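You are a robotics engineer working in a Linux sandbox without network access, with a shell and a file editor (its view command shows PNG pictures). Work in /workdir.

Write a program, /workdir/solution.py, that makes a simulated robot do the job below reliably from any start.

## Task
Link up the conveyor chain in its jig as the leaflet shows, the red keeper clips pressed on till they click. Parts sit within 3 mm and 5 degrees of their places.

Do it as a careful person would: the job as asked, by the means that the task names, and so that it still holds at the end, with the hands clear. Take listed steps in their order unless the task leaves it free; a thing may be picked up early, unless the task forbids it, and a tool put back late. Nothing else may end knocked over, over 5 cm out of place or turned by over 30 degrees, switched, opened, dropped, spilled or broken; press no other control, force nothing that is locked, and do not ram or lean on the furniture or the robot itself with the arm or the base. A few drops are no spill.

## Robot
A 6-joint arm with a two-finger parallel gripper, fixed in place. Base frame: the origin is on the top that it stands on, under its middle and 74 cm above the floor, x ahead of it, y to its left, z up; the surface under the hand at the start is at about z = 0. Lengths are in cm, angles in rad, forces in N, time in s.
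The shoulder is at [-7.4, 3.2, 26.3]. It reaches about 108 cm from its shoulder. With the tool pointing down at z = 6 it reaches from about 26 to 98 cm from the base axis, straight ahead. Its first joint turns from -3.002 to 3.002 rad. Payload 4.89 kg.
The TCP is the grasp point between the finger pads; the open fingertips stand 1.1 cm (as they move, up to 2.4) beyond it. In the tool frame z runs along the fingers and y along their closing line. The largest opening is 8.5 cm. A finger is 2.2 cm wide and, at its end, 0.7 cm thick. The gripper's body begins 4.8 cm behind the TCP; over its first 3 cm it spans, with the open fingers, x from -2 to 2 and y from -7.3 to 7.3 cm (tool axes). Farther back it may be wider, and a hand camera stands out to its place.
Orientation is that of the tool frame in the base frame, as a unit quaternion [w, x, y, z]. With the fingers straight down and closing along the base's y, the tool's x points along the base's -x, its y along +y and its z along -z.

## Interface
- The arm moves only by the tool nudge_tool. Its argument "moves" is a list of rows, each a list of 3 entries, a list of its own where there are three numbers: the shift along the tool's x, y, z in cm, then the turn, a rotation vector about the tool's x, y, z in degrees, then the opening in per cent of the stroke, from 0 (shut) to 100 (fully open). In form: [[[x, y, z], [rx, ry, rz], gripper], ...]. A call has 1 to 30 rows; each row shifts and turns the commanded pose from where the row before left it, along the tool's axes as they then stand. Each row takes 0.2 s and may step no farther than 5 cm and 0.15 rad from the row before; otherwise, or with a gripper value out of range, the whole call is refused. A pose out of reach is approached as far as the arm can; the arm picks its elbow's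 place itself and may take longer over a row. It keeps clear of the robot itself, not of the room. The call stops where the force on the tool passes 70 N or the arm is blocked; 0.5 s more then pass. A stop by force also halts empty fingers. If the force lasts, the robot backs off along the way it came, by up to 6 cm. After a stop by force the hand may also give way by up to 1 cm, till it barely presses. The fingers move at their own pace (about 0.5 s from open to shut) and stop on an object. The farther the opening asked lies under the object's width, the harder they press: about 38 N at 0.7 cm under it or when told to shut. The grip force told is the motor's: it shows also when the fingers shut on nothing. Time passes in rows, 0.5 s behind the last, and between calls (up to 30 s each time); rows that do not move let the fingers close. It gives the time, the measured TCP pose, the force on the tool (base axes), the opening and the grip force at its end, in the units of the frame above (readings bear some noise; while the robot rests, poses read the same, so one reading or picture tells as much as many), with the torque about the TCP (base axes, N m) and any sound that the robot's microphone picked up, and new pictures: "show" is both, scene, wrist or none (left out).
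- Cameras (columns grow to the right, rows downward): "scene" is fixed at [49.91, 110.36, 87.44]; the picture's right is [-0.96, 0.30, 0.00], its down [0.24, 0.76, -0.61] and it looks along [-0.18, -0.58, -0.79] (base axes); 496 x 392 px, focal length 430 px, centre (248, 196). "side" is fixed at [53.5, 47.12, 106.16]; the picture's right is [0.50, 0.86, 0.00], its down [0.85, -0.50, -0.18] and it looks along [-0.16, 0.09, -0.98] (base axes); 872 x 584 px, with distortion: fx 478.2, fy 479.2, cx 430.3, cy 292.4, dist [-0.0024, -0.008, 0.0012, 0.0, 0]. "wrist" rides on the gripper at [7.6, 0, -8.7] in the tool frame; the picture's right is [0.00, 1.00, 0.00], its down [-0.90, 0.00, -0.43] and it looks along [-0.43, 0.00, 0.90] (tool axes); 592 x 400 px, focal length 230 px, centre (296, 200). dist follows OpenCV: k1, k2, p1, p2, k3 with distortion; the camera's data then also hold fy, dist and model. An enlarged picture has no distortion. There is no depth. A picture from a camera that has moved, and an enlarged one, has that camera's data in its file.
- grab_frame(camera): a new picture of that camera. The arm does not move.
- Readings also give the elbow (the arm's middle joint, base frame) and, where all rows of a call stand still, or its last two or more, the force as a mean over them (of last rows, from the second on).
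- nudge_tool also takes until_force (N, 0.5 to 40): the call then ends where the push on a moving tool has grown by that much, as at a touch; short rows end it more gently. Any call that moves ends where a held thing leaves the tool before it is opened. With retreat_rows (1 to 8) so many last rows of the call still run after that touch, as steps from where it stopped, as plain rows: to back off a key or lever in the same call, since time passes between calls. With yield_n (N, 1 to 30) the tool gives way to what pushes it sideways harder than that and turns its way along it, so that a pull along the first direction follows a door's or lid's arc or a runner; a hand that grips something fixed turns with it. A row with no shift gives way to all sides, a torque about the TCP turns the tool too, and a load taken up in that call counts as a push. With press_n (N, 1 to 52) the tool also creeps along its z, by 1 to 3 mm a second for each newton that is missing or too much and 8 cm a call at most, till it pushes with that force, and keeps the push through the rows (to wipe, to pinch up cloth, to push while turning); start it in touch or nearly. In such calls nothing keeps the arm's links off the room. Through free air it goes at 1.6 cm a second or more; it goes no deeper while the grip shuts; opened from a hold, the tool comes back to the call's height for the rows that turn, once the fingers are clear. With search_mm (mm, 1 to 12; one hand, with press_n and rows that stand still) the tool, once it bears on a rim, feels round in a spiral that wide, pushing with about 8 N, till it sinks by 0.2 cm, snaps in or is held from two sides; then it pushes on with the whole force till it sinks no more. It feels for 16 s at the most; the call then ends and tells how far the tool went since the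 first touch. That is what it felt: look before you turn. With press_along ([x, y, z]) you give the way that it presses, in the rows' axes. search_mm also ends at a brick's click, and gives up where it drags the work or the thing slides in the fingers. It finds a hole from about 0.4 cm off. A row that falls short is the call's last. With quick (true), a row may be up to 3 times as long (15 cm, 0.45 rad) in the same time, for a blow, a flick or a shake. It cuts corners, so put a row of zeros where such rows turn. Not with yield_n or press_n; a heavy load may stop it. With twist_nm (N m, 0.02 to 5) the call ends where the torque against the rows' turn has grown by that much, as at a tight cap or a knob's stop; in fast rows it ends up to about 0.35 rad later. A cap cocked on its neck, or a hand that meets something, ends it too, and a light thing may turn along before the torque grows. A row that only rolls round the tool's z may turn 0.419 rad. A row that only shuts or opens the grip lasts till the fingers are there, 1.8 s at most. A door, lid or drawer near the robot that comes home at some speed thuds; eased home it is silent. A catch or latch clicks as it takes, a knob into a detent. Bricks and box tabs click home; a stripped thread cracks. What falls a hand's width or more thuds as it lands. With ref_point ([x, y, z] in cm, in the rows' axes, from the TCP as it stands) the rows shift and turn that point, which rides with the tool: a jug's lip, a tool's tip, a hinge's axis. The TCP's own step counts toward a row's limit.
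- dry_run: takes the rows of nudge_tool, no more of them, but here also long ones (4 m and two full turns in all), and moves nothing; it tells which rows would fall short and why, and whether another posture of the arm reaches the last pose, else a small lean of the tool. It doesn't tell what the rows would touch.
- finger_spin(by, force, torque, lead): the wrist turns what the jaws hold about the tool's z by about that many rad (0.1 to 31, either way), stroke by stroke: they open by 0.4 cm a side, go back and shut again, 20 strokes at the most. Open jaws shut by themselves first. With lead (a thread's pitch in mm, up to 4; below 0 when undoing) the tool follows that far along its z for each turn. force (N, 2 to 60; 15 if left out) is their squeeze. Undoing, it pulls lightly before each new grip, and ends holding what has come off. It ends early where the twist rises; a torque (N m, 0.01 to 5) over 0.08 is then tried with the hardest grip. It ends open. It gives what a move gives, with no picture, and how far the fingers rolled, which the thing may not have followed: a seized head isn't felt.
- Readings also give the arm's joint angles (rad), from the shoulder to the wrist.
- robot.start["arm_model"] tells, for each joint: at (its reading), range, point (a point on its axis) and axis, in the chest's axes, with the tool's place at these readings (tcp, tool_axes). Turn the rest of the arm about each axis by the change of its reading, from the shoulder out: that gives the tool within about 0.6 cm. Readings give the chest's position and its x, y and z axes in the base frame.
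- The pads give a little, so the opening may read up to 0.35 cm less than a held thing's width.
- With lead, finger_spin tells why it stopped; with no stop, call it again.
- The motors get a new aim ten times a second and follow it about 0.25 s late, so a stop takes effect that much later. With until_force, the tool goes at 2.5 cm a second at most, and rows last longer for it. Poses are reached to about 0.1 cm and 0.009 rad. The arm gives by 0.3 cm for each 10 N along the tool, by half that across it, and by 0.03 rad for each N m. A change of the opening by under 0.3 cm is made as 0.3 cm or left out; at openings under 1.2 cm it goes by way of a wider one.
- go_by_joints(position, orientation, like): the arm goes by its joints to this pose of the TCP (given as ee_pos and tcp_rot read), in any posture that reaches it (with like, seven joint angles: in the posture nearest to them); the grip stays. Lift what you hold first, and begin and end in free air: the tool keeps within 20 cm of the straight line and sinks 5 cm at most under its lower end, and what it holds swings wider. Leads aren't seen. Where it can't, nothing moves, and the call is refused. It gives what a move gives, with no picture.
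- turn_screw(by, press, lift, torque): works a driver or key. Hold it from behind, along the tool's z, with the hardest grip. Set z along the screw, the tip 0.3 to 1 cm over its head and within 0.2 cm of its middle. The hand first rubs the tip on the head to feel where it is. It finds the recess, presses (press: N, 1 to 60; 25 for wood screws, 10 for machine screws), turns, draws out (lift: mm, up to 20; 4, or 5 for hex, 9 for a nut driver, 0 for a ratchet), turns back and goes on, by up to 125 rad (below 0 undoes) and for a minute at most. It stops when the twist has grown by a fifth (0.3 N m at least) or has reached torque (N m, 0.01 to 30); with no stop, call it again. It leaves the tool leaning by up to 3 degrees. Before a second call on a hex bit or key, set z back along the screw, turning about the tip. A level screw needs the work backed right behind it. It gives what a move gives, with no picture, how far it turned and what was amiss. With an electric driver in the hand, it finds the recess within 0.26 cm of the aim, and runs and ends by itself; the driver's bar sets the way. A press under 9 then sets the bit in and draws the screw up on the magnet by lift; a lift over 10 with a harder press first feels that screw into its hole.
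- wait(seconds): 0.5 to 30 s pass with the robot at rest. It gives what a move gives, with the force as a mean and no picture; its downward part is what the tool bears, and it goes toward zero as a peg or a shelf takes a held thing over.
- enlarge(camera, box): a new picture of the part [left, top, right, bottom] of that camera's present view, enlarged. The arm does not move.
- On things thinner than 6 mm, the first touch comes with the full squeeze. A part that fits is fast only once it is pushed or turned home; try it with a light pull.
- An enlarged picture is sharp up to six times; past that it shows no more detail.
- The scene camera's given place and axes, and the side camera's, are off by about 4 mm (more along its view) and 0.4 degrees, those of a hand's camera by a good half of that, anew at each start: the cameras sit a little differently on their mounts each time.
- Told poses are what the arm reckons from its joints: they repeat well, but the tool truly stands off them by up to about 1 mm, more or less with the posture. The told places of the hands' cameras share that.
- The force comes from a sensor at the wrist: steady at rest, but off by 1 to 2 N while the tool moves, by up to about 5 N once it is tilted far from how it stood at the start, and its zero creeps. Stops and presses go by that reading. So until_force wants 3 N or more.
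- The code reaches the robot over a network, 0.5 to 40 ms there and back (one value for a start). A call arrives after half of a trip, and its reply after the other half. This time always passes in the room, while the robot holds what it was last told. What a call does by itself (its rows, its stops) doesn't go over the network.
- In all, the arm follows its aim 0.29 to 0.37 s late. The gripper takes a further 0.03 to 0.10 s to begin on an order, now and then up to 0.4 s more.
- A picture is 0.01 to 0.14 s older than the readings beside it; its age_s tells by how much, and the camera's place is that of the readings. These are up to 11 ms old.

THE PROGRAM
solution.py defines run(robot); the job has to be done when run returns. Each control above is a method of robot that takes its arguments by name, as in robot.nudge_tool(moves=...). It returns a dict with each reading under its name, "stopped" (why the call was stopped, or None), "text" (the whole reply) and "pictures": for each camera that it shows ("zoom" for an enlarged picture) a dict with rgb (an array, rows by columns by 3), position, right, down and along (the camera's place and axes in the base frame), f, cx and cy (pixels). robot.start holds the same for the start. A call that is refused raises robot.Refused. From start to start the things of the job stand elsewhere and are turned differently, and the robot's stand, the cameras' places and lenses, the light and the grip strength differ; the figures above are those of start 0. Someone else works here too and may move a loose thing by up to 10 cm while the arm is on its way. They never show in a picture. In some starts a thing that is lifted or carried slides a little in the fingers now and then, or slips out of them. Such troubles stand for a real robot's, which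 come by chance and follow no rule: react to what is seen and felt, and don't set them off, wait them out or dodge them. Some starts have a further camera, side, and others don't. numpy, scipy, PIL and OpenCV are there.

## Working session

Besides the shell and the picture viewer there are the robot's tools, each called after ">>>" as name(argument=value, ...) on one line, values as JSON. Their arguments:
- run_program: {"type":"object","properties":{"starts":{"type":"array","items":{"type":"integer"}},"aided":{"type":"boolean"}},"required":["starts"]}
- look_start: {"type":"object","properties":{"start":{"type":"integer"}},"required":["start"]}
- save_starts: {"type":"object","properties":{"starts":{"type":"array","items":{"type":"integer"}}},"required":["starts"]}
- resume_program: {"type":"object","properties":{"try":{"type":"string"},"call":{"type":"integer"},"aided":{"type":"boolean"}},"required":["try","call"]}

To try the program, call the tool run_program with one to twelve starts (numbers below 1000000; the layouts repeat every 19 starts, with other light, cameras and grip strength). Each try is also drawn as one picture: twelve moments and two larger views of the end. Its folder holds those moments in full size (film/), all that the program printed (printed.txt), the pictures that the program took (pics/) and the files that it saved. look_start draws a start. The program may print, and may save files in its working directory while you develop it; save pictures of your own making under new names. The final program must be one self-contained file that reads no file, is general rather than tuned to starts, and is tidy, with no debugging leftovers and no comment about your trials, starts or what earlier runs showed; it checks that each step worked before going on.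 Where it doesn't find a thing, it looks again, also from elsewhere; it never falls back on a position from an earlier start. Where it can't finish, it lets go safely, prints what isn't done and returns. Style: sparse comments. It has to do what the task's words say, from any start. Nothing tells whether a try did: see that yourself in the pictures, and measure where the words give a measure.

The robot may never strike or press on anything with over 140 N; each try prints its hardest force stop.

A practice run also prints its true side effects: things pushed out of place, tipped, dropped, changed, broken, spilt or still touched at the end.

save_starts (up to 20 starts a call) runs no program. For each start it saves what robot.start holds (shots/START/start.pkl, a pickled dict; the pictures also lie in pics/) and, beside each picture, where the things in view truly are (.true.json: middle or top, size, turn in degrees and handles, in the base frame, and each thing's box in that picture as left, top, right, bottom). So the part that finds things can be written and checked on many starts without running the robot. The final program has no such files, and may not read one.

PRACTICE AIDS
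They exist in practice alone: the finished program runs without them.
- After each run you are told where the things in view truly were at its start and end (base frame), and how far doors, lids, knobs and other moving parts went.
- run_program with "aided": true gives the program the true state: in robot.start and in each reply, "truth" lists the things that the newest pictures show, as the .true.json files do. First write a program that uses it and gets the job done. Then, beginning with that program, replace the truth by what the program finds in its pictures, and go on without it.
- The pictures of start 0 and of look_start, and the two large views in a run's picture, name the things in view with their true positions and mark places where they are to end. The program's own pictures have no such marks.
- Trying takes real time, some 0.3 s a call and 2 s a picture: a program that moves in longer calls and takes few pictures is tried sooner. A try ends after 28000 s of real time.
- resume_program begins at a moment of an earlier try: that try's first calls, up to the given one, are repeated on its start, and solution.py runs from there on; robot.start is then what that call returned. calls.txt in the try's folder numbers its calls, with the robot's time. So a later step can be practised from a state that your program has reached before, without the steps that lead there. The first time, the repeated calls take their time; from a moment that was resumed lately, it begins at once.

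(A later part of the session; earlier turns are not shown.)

>>> run_program(starts=[200,201,202,203,204,205,206,207,208,209,210,211])

```text
start 200: the program ran to its end; ended at 680 s after 403 calls; force stops 0; side effects: none; picture: runs/032_start200/film.png
truly, at the start (base frame, cm): wide pin link middle [2.3, 38.2, 2.1], turned -78.0 degrees; wide side plate middle [2.1, 61.3, 1.4], turned 40.0 degrees; narrow pin link middle [14.7, 39.0, 2.1], turned 92.0 degrees; narrow side plate middle [10.3, 68.0, 1.4], turned 54.0 degrees; wide pin link middle [-7.2, 43.7, 2.1], turned 72.0 degrees; wide side plate middle [17.6, 75.5, 1.4], turned 40.0 degrees; black roller link middle [47.8, 61.9, 1.2], turned 91.0 degrees; black roller link middle [53.4, 73.8, 1.2], turned 83.0 degrees; black roller link middle [40.2, 70.9, 1.2], turned -116.0 degrees; black roller link middle [35.2, 81.5, 1.2], turned -101.0 degrees; yellow vee carrier middle [-10.1, 52.8, 1.2], turned 62.0 degrees; yellow vee carrier middle [29.9, 91.1, 1.2], turned -59.0 degrees; red keeper clip middle [23.2, 51.7, 0.5], turned -20.0 degrees; red keeper clip middle [29.9, 47.5, 0.5], turned 76.0 degrees; red keeper clip middle [6.0, 70.9, 0.5], turned 48.0 degrees
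truly, at the end (base frame, cm): wide pin link middle [11.4, 52.0, 2.9], turned 45.0 degrees; wide side plate middle [11.4, 52.0, 3.8], turned 45.0 degrees; narrow pin link middle [19.5, 58.3, 2.9], turned -135.0 degrees; narrow side plate middle [19.5, 58.3, 3.8], turned 45.0 degrees; wide pin link middle [25.8, 66.4, 2.9], turned 45.0 degrees; wide side plate middle [25.7, 66.4, 3.8], turned 45.0 degrees; black roller link middle [15.9, 54.7, 2.4], turned -135.0 degrees; black roller link middle [30.2, 69.1, 2.4], turned 45.0 degrees; black roller link middle [23.0, 61.9, 2.4], turned -135.0 degrees; black roller link middle [8.7, 47.6, 2.4], turned -135.0 degrees; yellow vee carrier middle [9.7, 53.7, 2.4], turned 45.0 degrees; yellow vee carrier middle [24.0, 68.2, 2.4], turned 45.0 degrees; red keeper clip middle [19.5, 58.3, 4.5], turned 45.0 degrees; red keeper clip middle [12.3, 51.2, 4.5], turned 45.0 degrees; red keeper clip middle [26.6, 65.6, 4.5], turned 45.0 degrees; leaflet middle [-4.2, 80.7, 13.3], turned 46.0 degrees
keeper clip: the grip missed
The chain is linked up and its three clips are on.

start 201: the program ran to its end; ended at 635 s after 377 calls; force stops 0; side effects: none; picture: runs/032_start201/film.png
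truly, at the start (base frame, cm): wide pin link middle [76.8, -12.6, 2.1], turned -75.0 degrees; wide side plate middle [65.5, -41.0, 1.4], turned -180.0 degrees; narrow pin link middle [87.7, -18.9, 2.1], turned 89.0 degrees; narrow side plate middle [55.1, -39.1, 1.4], turned -178.0 degrees; wide pin link middle [87.2, -28.1, 2.1], turned -177.0 degrees; wide side plate middle [44.4, -41.6, 1.4], turned 175.0 degrees; black roller link middle [19.1, -45.5, 1.2], turned -9.0 degrees; black roller link middle [49.7, -17.2, 1.2], turned 98.0 degrees; black roller link middle [35.7, 3.2, 1.2], turned -92.0 degrees; black roller link middle [29.9, -39.3, 1.2], turned -76.0 degrees; yellow vee carrier middle [85.6, -35.9, 1.2], turned 96.0 degrees; yellow vee carrier middle [24.0, -52.1, 1.2], turned 122.0 degrees; red keeper clip middle [78.1, -23.6, 0.5], turned 162.0 degrees; red keeper clip middle [56.7, -17.6, 0.5], turned -91.0 degrees; red keeper clip middle [67.7, -20.9, 0.5], turned -179.0 degrees
truly, at the end (base frame, cm): wide pin link middle [44.8, -28.8, 2.9], turned 180.0 degrees; wide side plate middle [65.2, -28.7, 3.8], turned 180.0 degrees; narrow pin link middle [55.0, -27.5, 2.9], turned 1.0 degrees; narrow side plate middle [55.1, -27.5, 3.8], turned -179.0 degrees; wide pin link middle [65.2, -28.7, 2.9], turned -180.0 degrees; wide side plate middle [44.8, -28.8, 3.8], turned 180.0 degrees; black roller link middle [39.7, -27.5, 2.4], turned 0.0 degrees; black roller link middle [60.1, -27.5, 2.4], turned -180.0 degrees; black roller link middle [70.3, -27.5, 2.4], turned 180.0 degrees; black roller link middle [49.9, -27.5, 2.4], turned 0.0 degrees; yellow vee carrier middle [65.2, -31.1, 2.4], turned -180.0 degrees; yellow vee carrier middle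 [44.8, -31.2, 2.4], turned 180.0 degrees; red keeper clip middle [65.2, -27.5, 4.5], turned -180.0 degrees; red keeper clip middle [44.8, -27.5, 4.5], turned -180.0 degrees; red keeper clip middle [55.0, -27.5, 4.5], turned -179.0 degrees; leaflet middle [54.3, -56.9, 13.3], turned -177.0 degrees
vee carrier: stopped in row 6: the held thing left the tool
The chain is linked up and its three clips are on.

start 202: the program ran to its end; ended at 613 s after 369 calls; force stops 0; side effects: none; picture: runs/032_start202/film.png
truly, at the start (base frame, cm): wide pin link middle [38.9, -23.4, 2.1], turned -160.0 degrees; wide side plate middle [44.5, 1.0, 1.4], turned 0.0 degrees; narrow pin link middle [33.6, -36.2, 2.1], turned 176.0 degrees; narrow side plate middle [54.8, 0.1, 1.4], turned 2.0 degrees; wide pin link middle [27.3, -0.6, 2.1], turned 68.0 degrees; wide side plate middle [65.5, 1.0, 1.4], turned 0.0 degrees; black roller link middle [82.7, -7.9, 1.2], turned -30.0 degrees; black roller link middle [59.6, -28.7, 1.2], turned -67.0 degrees; black roller link middle [89.0, -28.6, 1.2], turned -105.0 degrees; black roller link middle [69.0, -42.1, 1.2], turned -135.0 degrees; yellow vee carrier middle [35.0, 4.5, 1.2], turned 0.0 degrees; yellow vee carrier middle [79.7, -28.1, 1.2], turned -93.0 degrees; red keeper clip middle [58.6, -19.3, 0.5], turned 65.0 degrees; red keeper clip middle [48.2, -23.2, 0.5], turned 55.0 degrees; red keeper clip middle [68.6, -29.1, 0.5], turned -28.0 degrees
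truly, at the end (base frame, cm): wide pin link middle [44.9, -11.3, 2.9], turned 0.0 degrees; wide side plate middle [44.9, -11.3, 3.8], turned 0.0 degrees; narrow pin link middle [55.0, -12.5, 2.9], turned 0.0 degrees; narrow side plate middle [55.0, -12.5, 3.8], turned 0.0 degrees; wide pin link middle [65.2, -11.3, 2.9], turned 0.0 degrees; wide side plate middle [65.2, -11.3, 3.8], turned 0.0 degrees; black roller link middle [60.2, -12.5, 2.4], turned 0.0 degrees; black roller link middle [49.9, -12.5, 2.4], turned 0.0 degrees; black roller link middle [70.3, -12.5, 2.4], turned -180.0 degrees; black roller link middle [39.8, -12.5, 2.4], turned 179.0 degrees; yellow vee carrier middle [44.9, -8.8, 2.4], turned 0.0 degrees; yellow vee carrier middle [65.2, -8.9, 2.4], turned 0.0 degrees; red keeper clip middle [55.0, -12.5, 4.5], turned 0.0 degrees; red keeper clip middle [44.9, -12.5, 4.5], turned 0.0 degrees; red keeper clip middle [65.2, -12.5, 4.5], turned 0.0 degrees; leaflet middle [51.2, 18.6, 13.3], turned -1.0 degrees
The chain is linked up and its three clips are on.

start 203: the program ran to its end; ended at 646 s after 384 calls; force stops 0; side effects: none; picture: runs/032_start203/film.png
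truly, at the start (base frame, cm): wide pin link middle [45.7, -44.6, 2.1], turned 22.0 degrees; wide side plate middle [44.2, -3.7, 1.4], turned -2.0 degrees; narrow pin link middle [35.2, 10.4, 2.1], turned -30.0 degrees; narrow side plate middle [55.1, -4.3, 1.4], turned 4.0 degrees; wide pin link middle [34.2, -5.0, 2.1], turned -130.0 degrees; wide side plate middle [65.5, -4.0, 1.4], turned 0.0 degrees; black roller link middle [80.9, -34.0, 1.2], turned -123.0 degrees; black roller link middle [72.6, 1.6, 1.2], turned 2.0 degrees; black roller link middle [84.5, -17.6, 1.2], turned 131.0 degrees; black roller link middle [78.2, -8.3, 1.2], turned 0.0 degrees; yellow vee carrier middle [23.2, -4.7, 1.2], turned 102.0 degrees; yellow vee carrier middle [89.0, -4.0, 1.2], turned 94.0 degrees; red keeper clip middle [66.3, -24.3, 0.5], turned 8.0 degrees; red keeper clip middle [43.7, -28.4, 0.5], turned -164.0 degrees; red keeper clip middle [59.6, -39.0, 0.5], turned 110.0 degrees
truly, at the end (base frame, cm): wide pin link middle [44.9, -16.3, 2.9], turned 0.0 degrees; wide side plate middle [44.9, -16.4, 3.8], turned 0.0 degrees; narrow pin link middle [55.0, -17.5, 2.9], turned -180.0 degrees; narrow side plate middle [55.0, -17.5, 3.8], turned 0.0 degrees; wide pin link middle [65.1, -16.3, 2.9], turned 0.0 degrees; wide side plate middle [65.1, -16.3, 3.8], turned 0.0 degrees; black roller link middle [39.8, -17.5, 2.4], turned 179.0 degrees; black roller link middle [70.2, -17.5, 2.4], turned 0.0 degrees; black roller link middle [49.9, -17.6, 2.4], turned 0.0 degrees; black roller link middle [60.1, -17.5, 2.4], turned 0.0 degrees; yellow vee carrier middle [65.1, -13.9, 2.4], turned 0.0 degrees; yellow vee carrier middle [44.9, -13.9, 2.4], turned 0.0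 degrees; red keeper clip middle [55.0, -17.5, 4.5], turned 0.0 degrees; red keeper clip middle [44.9, -17.5, 4.5], turned -180.0 degrees; red keeper clip middle [65.1, -17.6, 4.5], turned 180.0 degrees; leaflet middle [64.8, 15.6, 13.3], turned 1.0 degrees
The chain is linked up and its three clips are on.

start 204: the program ran to its end; ended at 627 s after 391 calls; force stops 0; side effects: none; picture: runs/032_start204/film.png
truly, at the start (base frame, cm): wide pin link middle [35.6, -1.0, 2.1], turned -23.0 degrees; wide side plate middle [60.8, -1.8, 1.4], turned -53.0 degrees; narrow pin link middle [43.9, -32.5, 2.1], turned -112.0 degrees; narrow side plate middle [67.0, -10.7, 1.4], turned -45.0 degrees; wide pin link middle [42.4, 8.2, 2.1], turned -18.0 degrees; wide side plate middle [75.3, -17.3, 1.4], turned -45.0 degrees; black roller link middle [48.5, -49.7, 1.2], turned 95.0 degrees; black roller link middle [85.3, -35.7, 1.2], turned 124.0 degrees; black roller link middle [66.0, -46.7, 1.2], turned -99.0 degrees; black roller link middle [96.7, -35.7, 1.2], turned 117.0 degrees; yellow vee carrier middle [53.1, 9.3, 1.2], turned -46.0 degrees; yellow vee carrier middle [93.7, -25.3, 1.2], turned -175.0 degrees; red keeper clip middle [35.6, -24.9, 0.5], turned 134.0 degrees; red keeper clip middle [55.6, -43.1, 0.5], turned 166.0 degrees; red keeper clip middle [61.5, -35.4, 0.5], turned 78.0 degrees; leaflet middle [80.0, 5.2, 13.3], turned -45.0 degrees
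truly, at the end (base frame, cm): wide pin link middle [66.4, -25.8, 2.9], turned -45.0 degrees; wide side plate middle [52.0, -11.4, 3.8], turned -45.0 degrees; narrow pin link middle [58.3, -19.5, 2.9], turned -45.0 degrees; narrow side plate middle [58.3, -19.5, 3.8], turned -45.0 degrees; wide pin link middle [52.0, -11.4, 2.9], turned -45.0 degrees; wide side plate middle [66.4, -25.8, 3.8], turned -45.0 degrees; black roller link middle [47.6, -8.7, 2.4], turned 135.0 degrees; black roller link middle [61.9, -23.1, 2.4], turned 135.0 degrees; black roller link middle [54.8, -15.9, 2.4], turned 135.0 degrees; black roller link middle [69.1, -30.2, 2.4], turned 135.0 degrees; yellow vee carrier middle [53.7, -9.7, 2.4], turned -45.0 degrees; yellow vee carrier middle [68.1, -24.1, 2.4], turned -45.0 degrees; red keeper clip middle [51.2, -12.3, 4.5], turned 135.0 degrees; red keeper clip middle [65.5, -26.7, 4.5], turned 135.0 degrees; red keeper clip middle [58.3, -19.5, 4.5], turned 135.0 degrees; leaflet middle [80.0, 5.2, 13.3], turned -45.0 degrees
The chain is linked up and its three clips are on.

start 205: the program ran to its end; ended at 620 s after 379 calls; force stops 0; side effects: none; picture: runs/032_start205/film.png
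truly, at the start (base frame, cm): wide pin link middle [38.5, -28.3, 2.1], turned 8.0 degrees; wide side plate middle [44.8, -3.3, 1.4], turned -2.0 degrees; narrow pin link middle [54.6, -29.0, 2.1], turned 150.0 degrees; narrow side plate middle [54.5, -4.8, 1.4], turned 0.0 degrees; wide pin link middle [23.4, -7.0, 2.1], turned 63.0 degrees; wide side plate middle [65.5, -4.0, 1.4], turned 0.0 degrees; black roller link middle [88.5, -31.4, 1.2], turned -74.0 degrees; black roller link middle [66.3, -36.3, 1.2], turned -138.0 degrees; black roller link middle [77.4, -30.7, 1.2], turned 137.0 degrees; black roller link middle [84.1, -16.6, 1.2], turned 64.0 degrees; yellow vee carrier middle [29.2, -18.1, 1.2], turned -13.0 degrees; yellow vee carrier middle [81.3, -8.3, 1.2], turned 8.0 degrees; red keeper clip middle [34.3, -38.0, 0.5], turned 107.0 degrees; red keeper clip middle [67.6, -24.4, 0.5], turned 54.0 degrees; red keeper clip middle [46.0, -28.4, 0.5], turned 90.0 degrees; leaflet middle [58.3, 13.8, 13.3], turned 3.0 degrees
truly, at the end (base frame, cm): wide pin link middle [44.9, -16.3, 2.9], turned 0.0 degrees; wide side plate middle [44.9, -16.3, 3.8], turned 0.0 degrees; narrow pin link middle [55.0, -17.5, 2.9], turned 0.0 degrees; narrow side plate middle [55.0, -17.5, 3.8], turned 0.0 degrees; wide pin link middle [65.1, -16.3, 2.9], turned 0.0 degrees; wide side plate middle [65.1, -16.3, 3.8], turned 0.0 degrees; black roller link middle [70.2, -17.5, 2.4], turned -180.0 degrees; black roller link middle [49.9, -17.5, 2.4], turned 0.0 degrees; black roller link middle [60.1, -17.5, 2.4], turned -180.0 degrees; black roller link middle [39.7, -17.5, 2.4], turned 0.0 degrees; yellow vee carrier middle [44.9, -13.9, 2.4], turned 0.0 degrees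; yellow vee carrier middle [65.1, -13.8, 2.4], turned 0.0 degrees; red keeper clip middle [65.1, -17.5, 4.5], turned -180.0 degrees; red keeper clip middle [55.0, -17.5, 4.5], turned 0.0 degrees; red keeper clip middle [44.9, -17.5, 4.5], turned 180.0 degrees; leaflet middle [58.3, 13.8, 13.3], turned 3.0 degrees
The chain is linked up and its three clips are on.

start 206: the program ran to its end; ended at 665 s after 373 calls; force stops 0; side effects: none; picture: runs/032_start206/film.png
truly, at the start (base frame, cm): wide pin link middle [82.5, -25.8, 2.1], turned -127.0 degrees; wide side plate middle [65.1, -40.7, 1.4], turned -176.0 degrees; narrow pin link middle [69.7, -16.8, 2.1], turned 142.0 degrees; narrow side plate middle [55.0, -39.8, 1.4], turned 180.0 degrees; wide pin link middle [82.2, -37.4, 2.1], turned -172.0 degrees; wide side plate middle [44.3, -41.7, 1.4], turned 175.0 degrees; black roller link middle [18.0, -41.3, 1.2], turned 93.0 degrees; black roller link middle [44.4, -17.9, 1.2], turned -144.0 degrees; black roller link middle [29.0, -21.9, 1.2], turned 105.0 degrees; black roller link middle [32.3, -40.4, 1.2], turned -158.0 degrees; yellow vee carrier middle [76.0, -52.2, 1.2], turned -76.0 degrees; yellow vee carrier middle [24.4, -32.2, 1.2], turned 40.0 degrees; red keeper clip middle [59.9, -13.7, 0.5], turned -3.0 degrees; red keeper clip middle [28.4, -10.1, 0.5], turned -27.0 degrees; red keeper clip middle [74.4, -8.5, 0.5], turned 36.0 degrees; leaflet middle [48.3, -60.8, 13.3], turned 179.0 degrees
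truly, at the end (base frame, cm): wide pin link middle [44.8, -28.7, 2.9], turned -180.0 degrees; wide side plate middle [65.1, -28.7, 3.8], turned -180.0 degrees; narrow pin link middle [55.0, -27.5, 2.9], turned 1.0 degrees; narrow side plate middle [55.0, -27.5, 3.8], turned -179.0 degrees; wide pin link middle [65.2, -28.7, 2.9], turned -180.0 degrees; wide side plate middle [44.8, -28.7, 3.8], turned -180.0 degrees; black roller link middle [39.8, -27.5, 2.4], turned 180.0 degrees; black roller link middle [60.1, -27.5, 2.4], turned 180.0 degrees; black roller link middle [49.9, -27.5, 2.4], turned 179.0 degrees; black roller link middle [70.2, -27.5, 2.4], turned -180.0 degrees; yellow vee carrier middle [65.1, -31.2, 2.4], turned 180.0 degrees; yellow vee carrier middle [44.8, -31.2, 2.4], turned -180.0 degrees; red keeper clip middle [55.0, -27.5, 4.5], turned 1.0 degrees; red keeper clip middle [44.8, -27.5, 4.5], turned 0.0 degrees; red keeper clip middle [65.2, -27.5, 4.5], turned 0.0 degrees; leaflet middle [48.3, -60.8, 13.3], turned 179.0 degrees
wide pin link: it is no longer where it was
The chain is linked up and its three clips are on.

start 207: the program ran to its end; ended at 679 s after 413 calls; force stops 0; side effects: none; picture: runs/032_start207/film.png
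truly, at the start (base frame, cm): wide pin link middle [20.3, 34.3, 2.1], turned -146.0 degrees; wide side plate middle [-1.0, 44.0, 1.4], turned 91.0 degrees; narrow pin link middle [24.0, 20.6, 2.1], turned -71.0 degrees; narrow side plate middle [0.4, 54.6, 1.4], turned 91.0 degrees; wide pin link middle [8.3, 26.7, 2.1], turned -109.0 degrees; wide side plate middle [-1.2, 65.2, 1.4], turned 91.0 degrees; black roller link middle [33.6, 74.5, 1.2], turned -132.0 degrees; black roller link middle [23.8, 75.6, 1.2], turned 161.0 degrees; black roller link middle [22.7, 91.4, 1.2], turned 144.0 degrees; black roller link middle [3.1, 88.3, 1.2], turned -140.0 degrees; yellow vee carrier middle [-3.3, 26.6, 1.2], turned 131.0 degrees; yellow vee carrier middle [-7.2, 83.9, 1.2], turned 45.0 degrees; red keeper clip middle [38.0, 49.4, 0.5], turned 96.0 degrees; red keeper clip middle [24.8, 53.8, 0.5], turned -102.0 degrees; red keeper clip middle [-1.4, 74.3, 0.5], turned 15.0 degrees
truly, at the end (base frame, cm): wide pin link middle [11.3, 44.9, 2.9], turned 90.0 degrees; wide side plate middle [11.3, 44.9, 3.8], turned 90.0 degrees; narrow pin link middle [12.6, 55.0, 2.9], turned -90.0 degrees; narrow side plate middle [12.6, 55.0, 3.8], turned 90.0 degrees; wide pin link middle [11.3, 65.2, 2.9], turned 90.0 degrees; wide side plate middle [11.3, 65.2, 3.8], turned 90.0 degrees; black roller link middle [12.5, 60.1, 2.4], turned -90.0 degrees; black roller link middle [12.6, 49.9, 2.4], turned -90.0 degrees; black roller link middle [12.5, 70.3, 2.4], turned 90.0 degrees; black roller link middle [12.5, 39.8, 2.4], turned -90.0 degrees; yellow vee carrier middle [8.8, 65.2, 2.4], turned 90.0 degrees; yellow vee carrier middle [8.8, 44.8, 2.4], turned 90.0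 degrees; red keeper clip middle [12.5, 44.9, 4.5], turned 90.0 degrees; red keeper clip middle [12.6, 55.0, 4.5], turned -90.0 degrees; red keeper clip middle [12.5, 65.2, 4.5], turned -90.0 degrees; leaflet middle [-20.3, 49.8, 13.3], turned 91.0 degrees
The chain is linked up and its three clips are on.

start 208: the program ran to its end; ended at 626 s after 396 calls; force stops 0; side effects: none; picture: runs/032_start208/film.png
truly, at the start (base frame, cm): wide pin link middle [22.1, -26.4, 2.1], turned -9.0 degrees; wide side plate middle [41.6, -44.4, 1.4], turned -96.0 degrees; narrow pin link middle [8.3, -41.8, 2.1], turned -130.0 degrees; narrow side plate middle [41.4, -55.2, 1.4], turned -86.0 degrees; wide pin link middle [8.2, -28.7, 2.1], turned -84.0 degrees; wide side plate middle [40.8, -65.0, 1.4], turned -87.0 degrees; black roller link middle [19.2, -84.2, 1.2], turned -72.0 degrees; black roller link middle [23.1, -94.2, 1.2], turned -79.0 degrees; black roller link middle [16.7, -70.1, 1.2], turned -50.0 degrees; black roller link middle [35.0, -95.5, 1.2], turned 53.0 degrees; yellow vee carrier middle [38.7, -20.9, 1.2], turned -81.0 degrees; yellow vee carrier middle [47.9, -81.2, 1.2], turned -171.0 degrees; red keeper clip middle [15.9, -60.7, 0.5], turned -126.0 degrees; red keeper clip middle [20.0, -47.1, 0.5], turned -81.0 degrees; red keeper clip middle [34.1, -84.1, 0.5], turned -38.0 degrees
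truly, at the end (base frame, cm): wide pin link middle [28.8, -44.8, 2.9], turned -90.0 degrees; wide side plate middle [28.8, -44.8, 3.8], turned -90.0 degrees; narrow pin link middle [27.5, -55.0, 2.9], turned -90.0 degrees; narrow side plate middle [27.5, -55.0, 3.8], turned 90.0 degrees; wide pin link middle [28.8, -65.2, 2.9], turned -90.0 degrees; wide side plate middle [28.8, -65.2, 3.8], turned -90.0 degrees; black roller link middle [27.5, -60.1, 2.4], turned -90.0 degrees; black roller link middle [27.5, -39.7, 2.4], turned -90.0 degrees; black roller link middle [27.5, -49.9, 2.4], turned -91.0 degrees; black roller link middle [27.5, -70.2, 2.4], turned 89.0 degrees; yellow vee carrier middle [31.3, -44.8, 2.4], turned -90.0 degrees; yellow vee carrier middle [31.2, -65.1, 2.4], turned -90.0 degrees; red keeper clip middle [27.5, -44.8, 4.5], turned -90.0 degrees; red keeper clip middle [27.5, -55.0, 4.5], turned -90.0 degrees; red keeper clip middle [27.6, -65.2, 4.5], turned -90.0 degrees; leaflet middle [61.0, -53.4, 13.3], turned -91.0 degrees
The chain is linked up and its three clips are on.

start 209: the program ran to its end; ended at 699 s after 388 calls; force stops 0; side effects: none; picture: runs/032_start209/film.png
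truly, at the start (base frame, cm): wide pin link middle [40.3, 24.8, 2.1], turned 160.0 degrees; wide side plate middle [9.3, 44.2, 1.4], turned 96.0 degrees; narrow pin link middle [30.6, 37.2, 2.1], turned 59.0 degrees; narrow side plate middle [10.2, 55.0, 1.4], turned 90.0 degrees; wide pin link middle [5.9, 24.4, 2.1], turned -95.0 degrees; wide side plate middle [9.0, 65.5, 1.4], turned 90.0 degrees; black roller link middle [32.7, 85.9, 1.2], turned -165.0 degrees; black roller link middle [39.4, 62.5, 1.2], turned 39.0 degrees; black roller link middle [41.1, 71.9, 1.2], turned 173.0 degrees; black roller link middle [6.5, 75.8, 1.2], turned -158.0 degrees; yellow vee carrier middle [16.3, 29.4, 1.2], turned -134.0 degrees; yellow vee carrier middle [31.8, 75.7, 1.2], turned -75.0 degrees; red keeper clip middle [32.4, 52.6, 0.5], turned 24.0 degrees; red keeper clip middle [38.3, 35.3, 0.5], turned 83.0 degrees; red keeper clip middle [20.5, 82.3, 0.5], turned 45.0 degrees; leaflet middle [-11.0, 54.6, 13.3], turned 89.0 degrees
truly, at the end (base frame, cm): wide pin link middle [21.3, 44.9, 2.9], turned 90.0 degrees; wide side plate middle [21.3, 44.9, 3.8], turned 90.0 degrees; narrow pin link middle [22.5, 55.0, 2.9], turned -90.0 degrees; narrow side plate middle [22.5, 55.0, 3.8], turned 90.0 degrees; wide pin link middle [21.3, 65.2, 2.9], turned 90.0 degrees; wide side plate middle [21.3, 65.2, 3.8], turned 90.0 degrees; black roller link middle [22.5, 70.3, 2.4], turned -90.0 degrees; black roller link middle [22.5, 49.9, 2.4], turned 90.0 degrees; black roller link middle [22.5, 60.1, 2.4], turned 90.0 degrees; black roller link middle [22.5, 39.8, 2.4], turned -90.0 degrees; yellow vee carrier middle [18.8, 44.8, 2.4], turned 90.0 degrees; yellow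 vee carrier middle [18.8, 65.2, 2.4], turned 90.0 degrees; red keeper clip middle [22.5, 55.0, 4.5], turned 90.0 degrees; red keeper clip middle [22.5, 44.9, 4.5], turned 90.0 degrees; red keeper clip middle [22.5, 65.2, 4.5], turned 90.0 degrees; leaflet middle [-11.0, 54.6, 13.3], turned 89.0 degrees
narrow side plate: stopped in row 5: the held thing left the tool
The chain is linked up and its three clips are on.

start 210: the program ran to its end; ended at 429 s after 245 calls; force stops 0; side effects: none; picture: runs/032_start210/film.png
truly, at the start (base frame, cm): wide pin link middle [46.6, 11.0, 2.1], turned 100.0 degrees; wide side plate middle [60.5, -2.5, 1.4], turned -45.0 degrees; narrow pin link middle [31.9, -10.3, 2.1], turned -147.0 degrees; narrow side plate middle [67.0, -10.7, 1.4], turned -45.0 degrees; wide pin link middle [30.2, -22.9, 2.1], turned -157.0 degrees; wide side plate middle [75.3, -17.3, 1.4], turned -45.0 degrees; black roller link middle [54.9, -50.1, 1.2], turned 33.0 degrees; black roller link middle [72.3, -41.6, 1.2], turned 170.0 degrees; black roller link middle [52.4, -29.8, 1.2], turned -69.0 degrees; black roller link middle [91.1, -44.9, 1.2], turned 55.0 degrees; yellow vee carrier middle [54.4, 16.6, 1.2], turned -166.0 degrees; yellow vee carrier middle [84.8, -27.2, 1.2], turned 68.0 degrees; red keeper clip middle [54.4, -38.6, 0.5], turned 34.0 degrees; red keeper clip middle [67.0, -50.0, 0.5], turned 174.0 degrees; red keeper clip middle [72.7, -6.9, 0.5], turned -65.0 degrees
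truly, at the end (base frame, cm): wide pin link middle [52.0, -11.4, 2.9], turned -45.0 degrees; wide side plate middle [60.5, -2.5, 1.4], turned -45.0 degrees; narrow pin link middle [58.3, -19.5, 2.9], turned -45.0 degrees; narrow side plate middle [67.0, -10.7, 1.4], turned -45.0 degrees; wide pin link middle [66.4, -25.8, 2.9], turned -45.0 degrees; wide side plate middle [75.3, -17.3, 1.4], turned -45.0 degrees; black roller link middle [47.6, -8.7, 2.4], turned 135.0 degrees; black roller link middle [62.0, -23.1, 2.4], turned 135.0 degrees; black roller link middle [54.7, -15.9, 2.4], turned 135.0 degrees; black roller link middle [81.5, -43.5, 1.4], turned 51.0 degrees; yellow vee carrier middle [54.4, 16.6, 1.2], turned -166.0 degrees; yellow vee carrier middle [84.8, -27.2, 1.2], turned 68.0 degrees; red keeper clip middle [54.4, -38.6, 0.5], turned 34.0 degrees; red keeper clip middle [67.0, -50.0, 0.5], turned 174.0 degrees; red keeper clip middle [72.7, -6.9, 0.5], turned -65.0 degrees
roller link: stopped in row 5: the held thing left the tool
roller link: no free spot
roller link: no free spot
roller link: no free spot
roller link: no free spot
roller link: no free spot
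roller link: no free spot
roller link: no free spot
roller link: no free spot
roller link: no free spot
roller link: no free spot
roller link: no free spot
roller link: no free spot
roller link: no free spot
roller link: no free spot
roller link: no free spot
Stopped: too many attempts
Not done: the roller link at 3 pitches from the jig's middle
Not done: the vee carrier at -2 pitches from the jig's middle
Not done: the vee carrier at 2 pitches from the jig's middle
Not done: the narrow side plate at 0 pitches from the jig's middle
Not done: the wide side plate at -2 pitches from the jig's middle
Not done: the wide side plate at 2 pitches from the jig's middle
Not done: the keeper clip at 0 pitches from the jig's middle
Not done: the keeper clip at -2 pitches from the jig's middle
Not done: the keeper clip at 2 pitches from the jig's middle

start 211: the program ran to its end; ended at 666 s after 394 calls; force stops 0; side effects: none; picture: runs/032_start211/film.png
truly, at the start (base frame, cm): wide pin link middle [46.1, -31.8, 2.1], turned 110.0 degrees; wide side plate middle [44.5, 1.0, 1.4], turned 0.0 degrees; narrow pin link middle [20.6, -3.7, 2.1], turned 60.0 degrees; narrow side plate middle [56.5, -0.5, 1.4], turned -1.0 degrees; wide pin link middle [29.0, -5.8, 2.1], turned -106.0 degrees; wide side plate middle [65.5, 1.0, 1.4], turned 0.0 degrees; black roller link middle [69.1, -29.7, 1.2], turned -18.0 degrees; black roller link middle [60.2, -23.5, 1.2], turned -70.0 degrees; black roller link middle [91.0, -12.9, 1.2], turned 124.0 degrees; black roller link middle [93.2, 4.1, 1.2], turned -17.0 degrees; yellow vee carrier middle [43.7, -20.7, 1.2], turned 66.0 degrees; yellow vee carrier middle [85.2, -3.5, 1.2], turned -102.0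 degrees; red keeper clip middle [34.7, -18.2, 0.5], turned -24.0 degrees; red keeper clip middle [71.2, -22.1, 0.5], turned -9.0 degrees; red keeper clip middle [70.6, -38.8, 0.5], turned -148.0 degrees; leaflet middle [63.4, 17.2, 13.3], turned -1.0 degrees
truly, at the end (base frame, cm): wide pin link middle [44.8, -11.3, 2.9], turned 0.0 degrees; wide side plate middle [44.8, -11.3, 3.8], turned 0.0 degrees; narrow pin link middle [55.0, -12.5, 2.9], turned 0.0 degrees; narrow side plate middle [55.1, -12.5, 3.8], turned 0.0 degrees; wide pin link middle [65.2, -11.2, 2.9], turned 0.0 degrees; wide side plate middle [65.2, -11.2, 3.8], turned 0.0 degrees; black roller link middle [60.1, -12.5, 2.4], turned 0.0 degrees; black roller link middle [49.9, -12.5, 2.4], turned -180.0 degrees; black roller link middle [39.7, -12.5, 2.4], turned 180.0 degrees; black roller link middle [70.3, -12.5, 2.4], turned 0.0 degrees; yellow vee carrier middle [44.8, -8.9, 2.4], turned 0.0 degrees; yellow vee carrier middle [65.2, -8.8, 2.4], turned 0.0 degrees; red keeper clip middle [65.2, -12.5, 4.5], turned 0.0 degrees; red keeper clip middle [55.0, -12.5, 4.5], turned 0.0 degrees; red keeper clip middle [44.8, -12.5, 4.5], turned -180.0 degrees; leaflet middle [63.4, 17.2, 13.3], turned -1.0 degrees
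The chain is linked up and its three clips are on.
```

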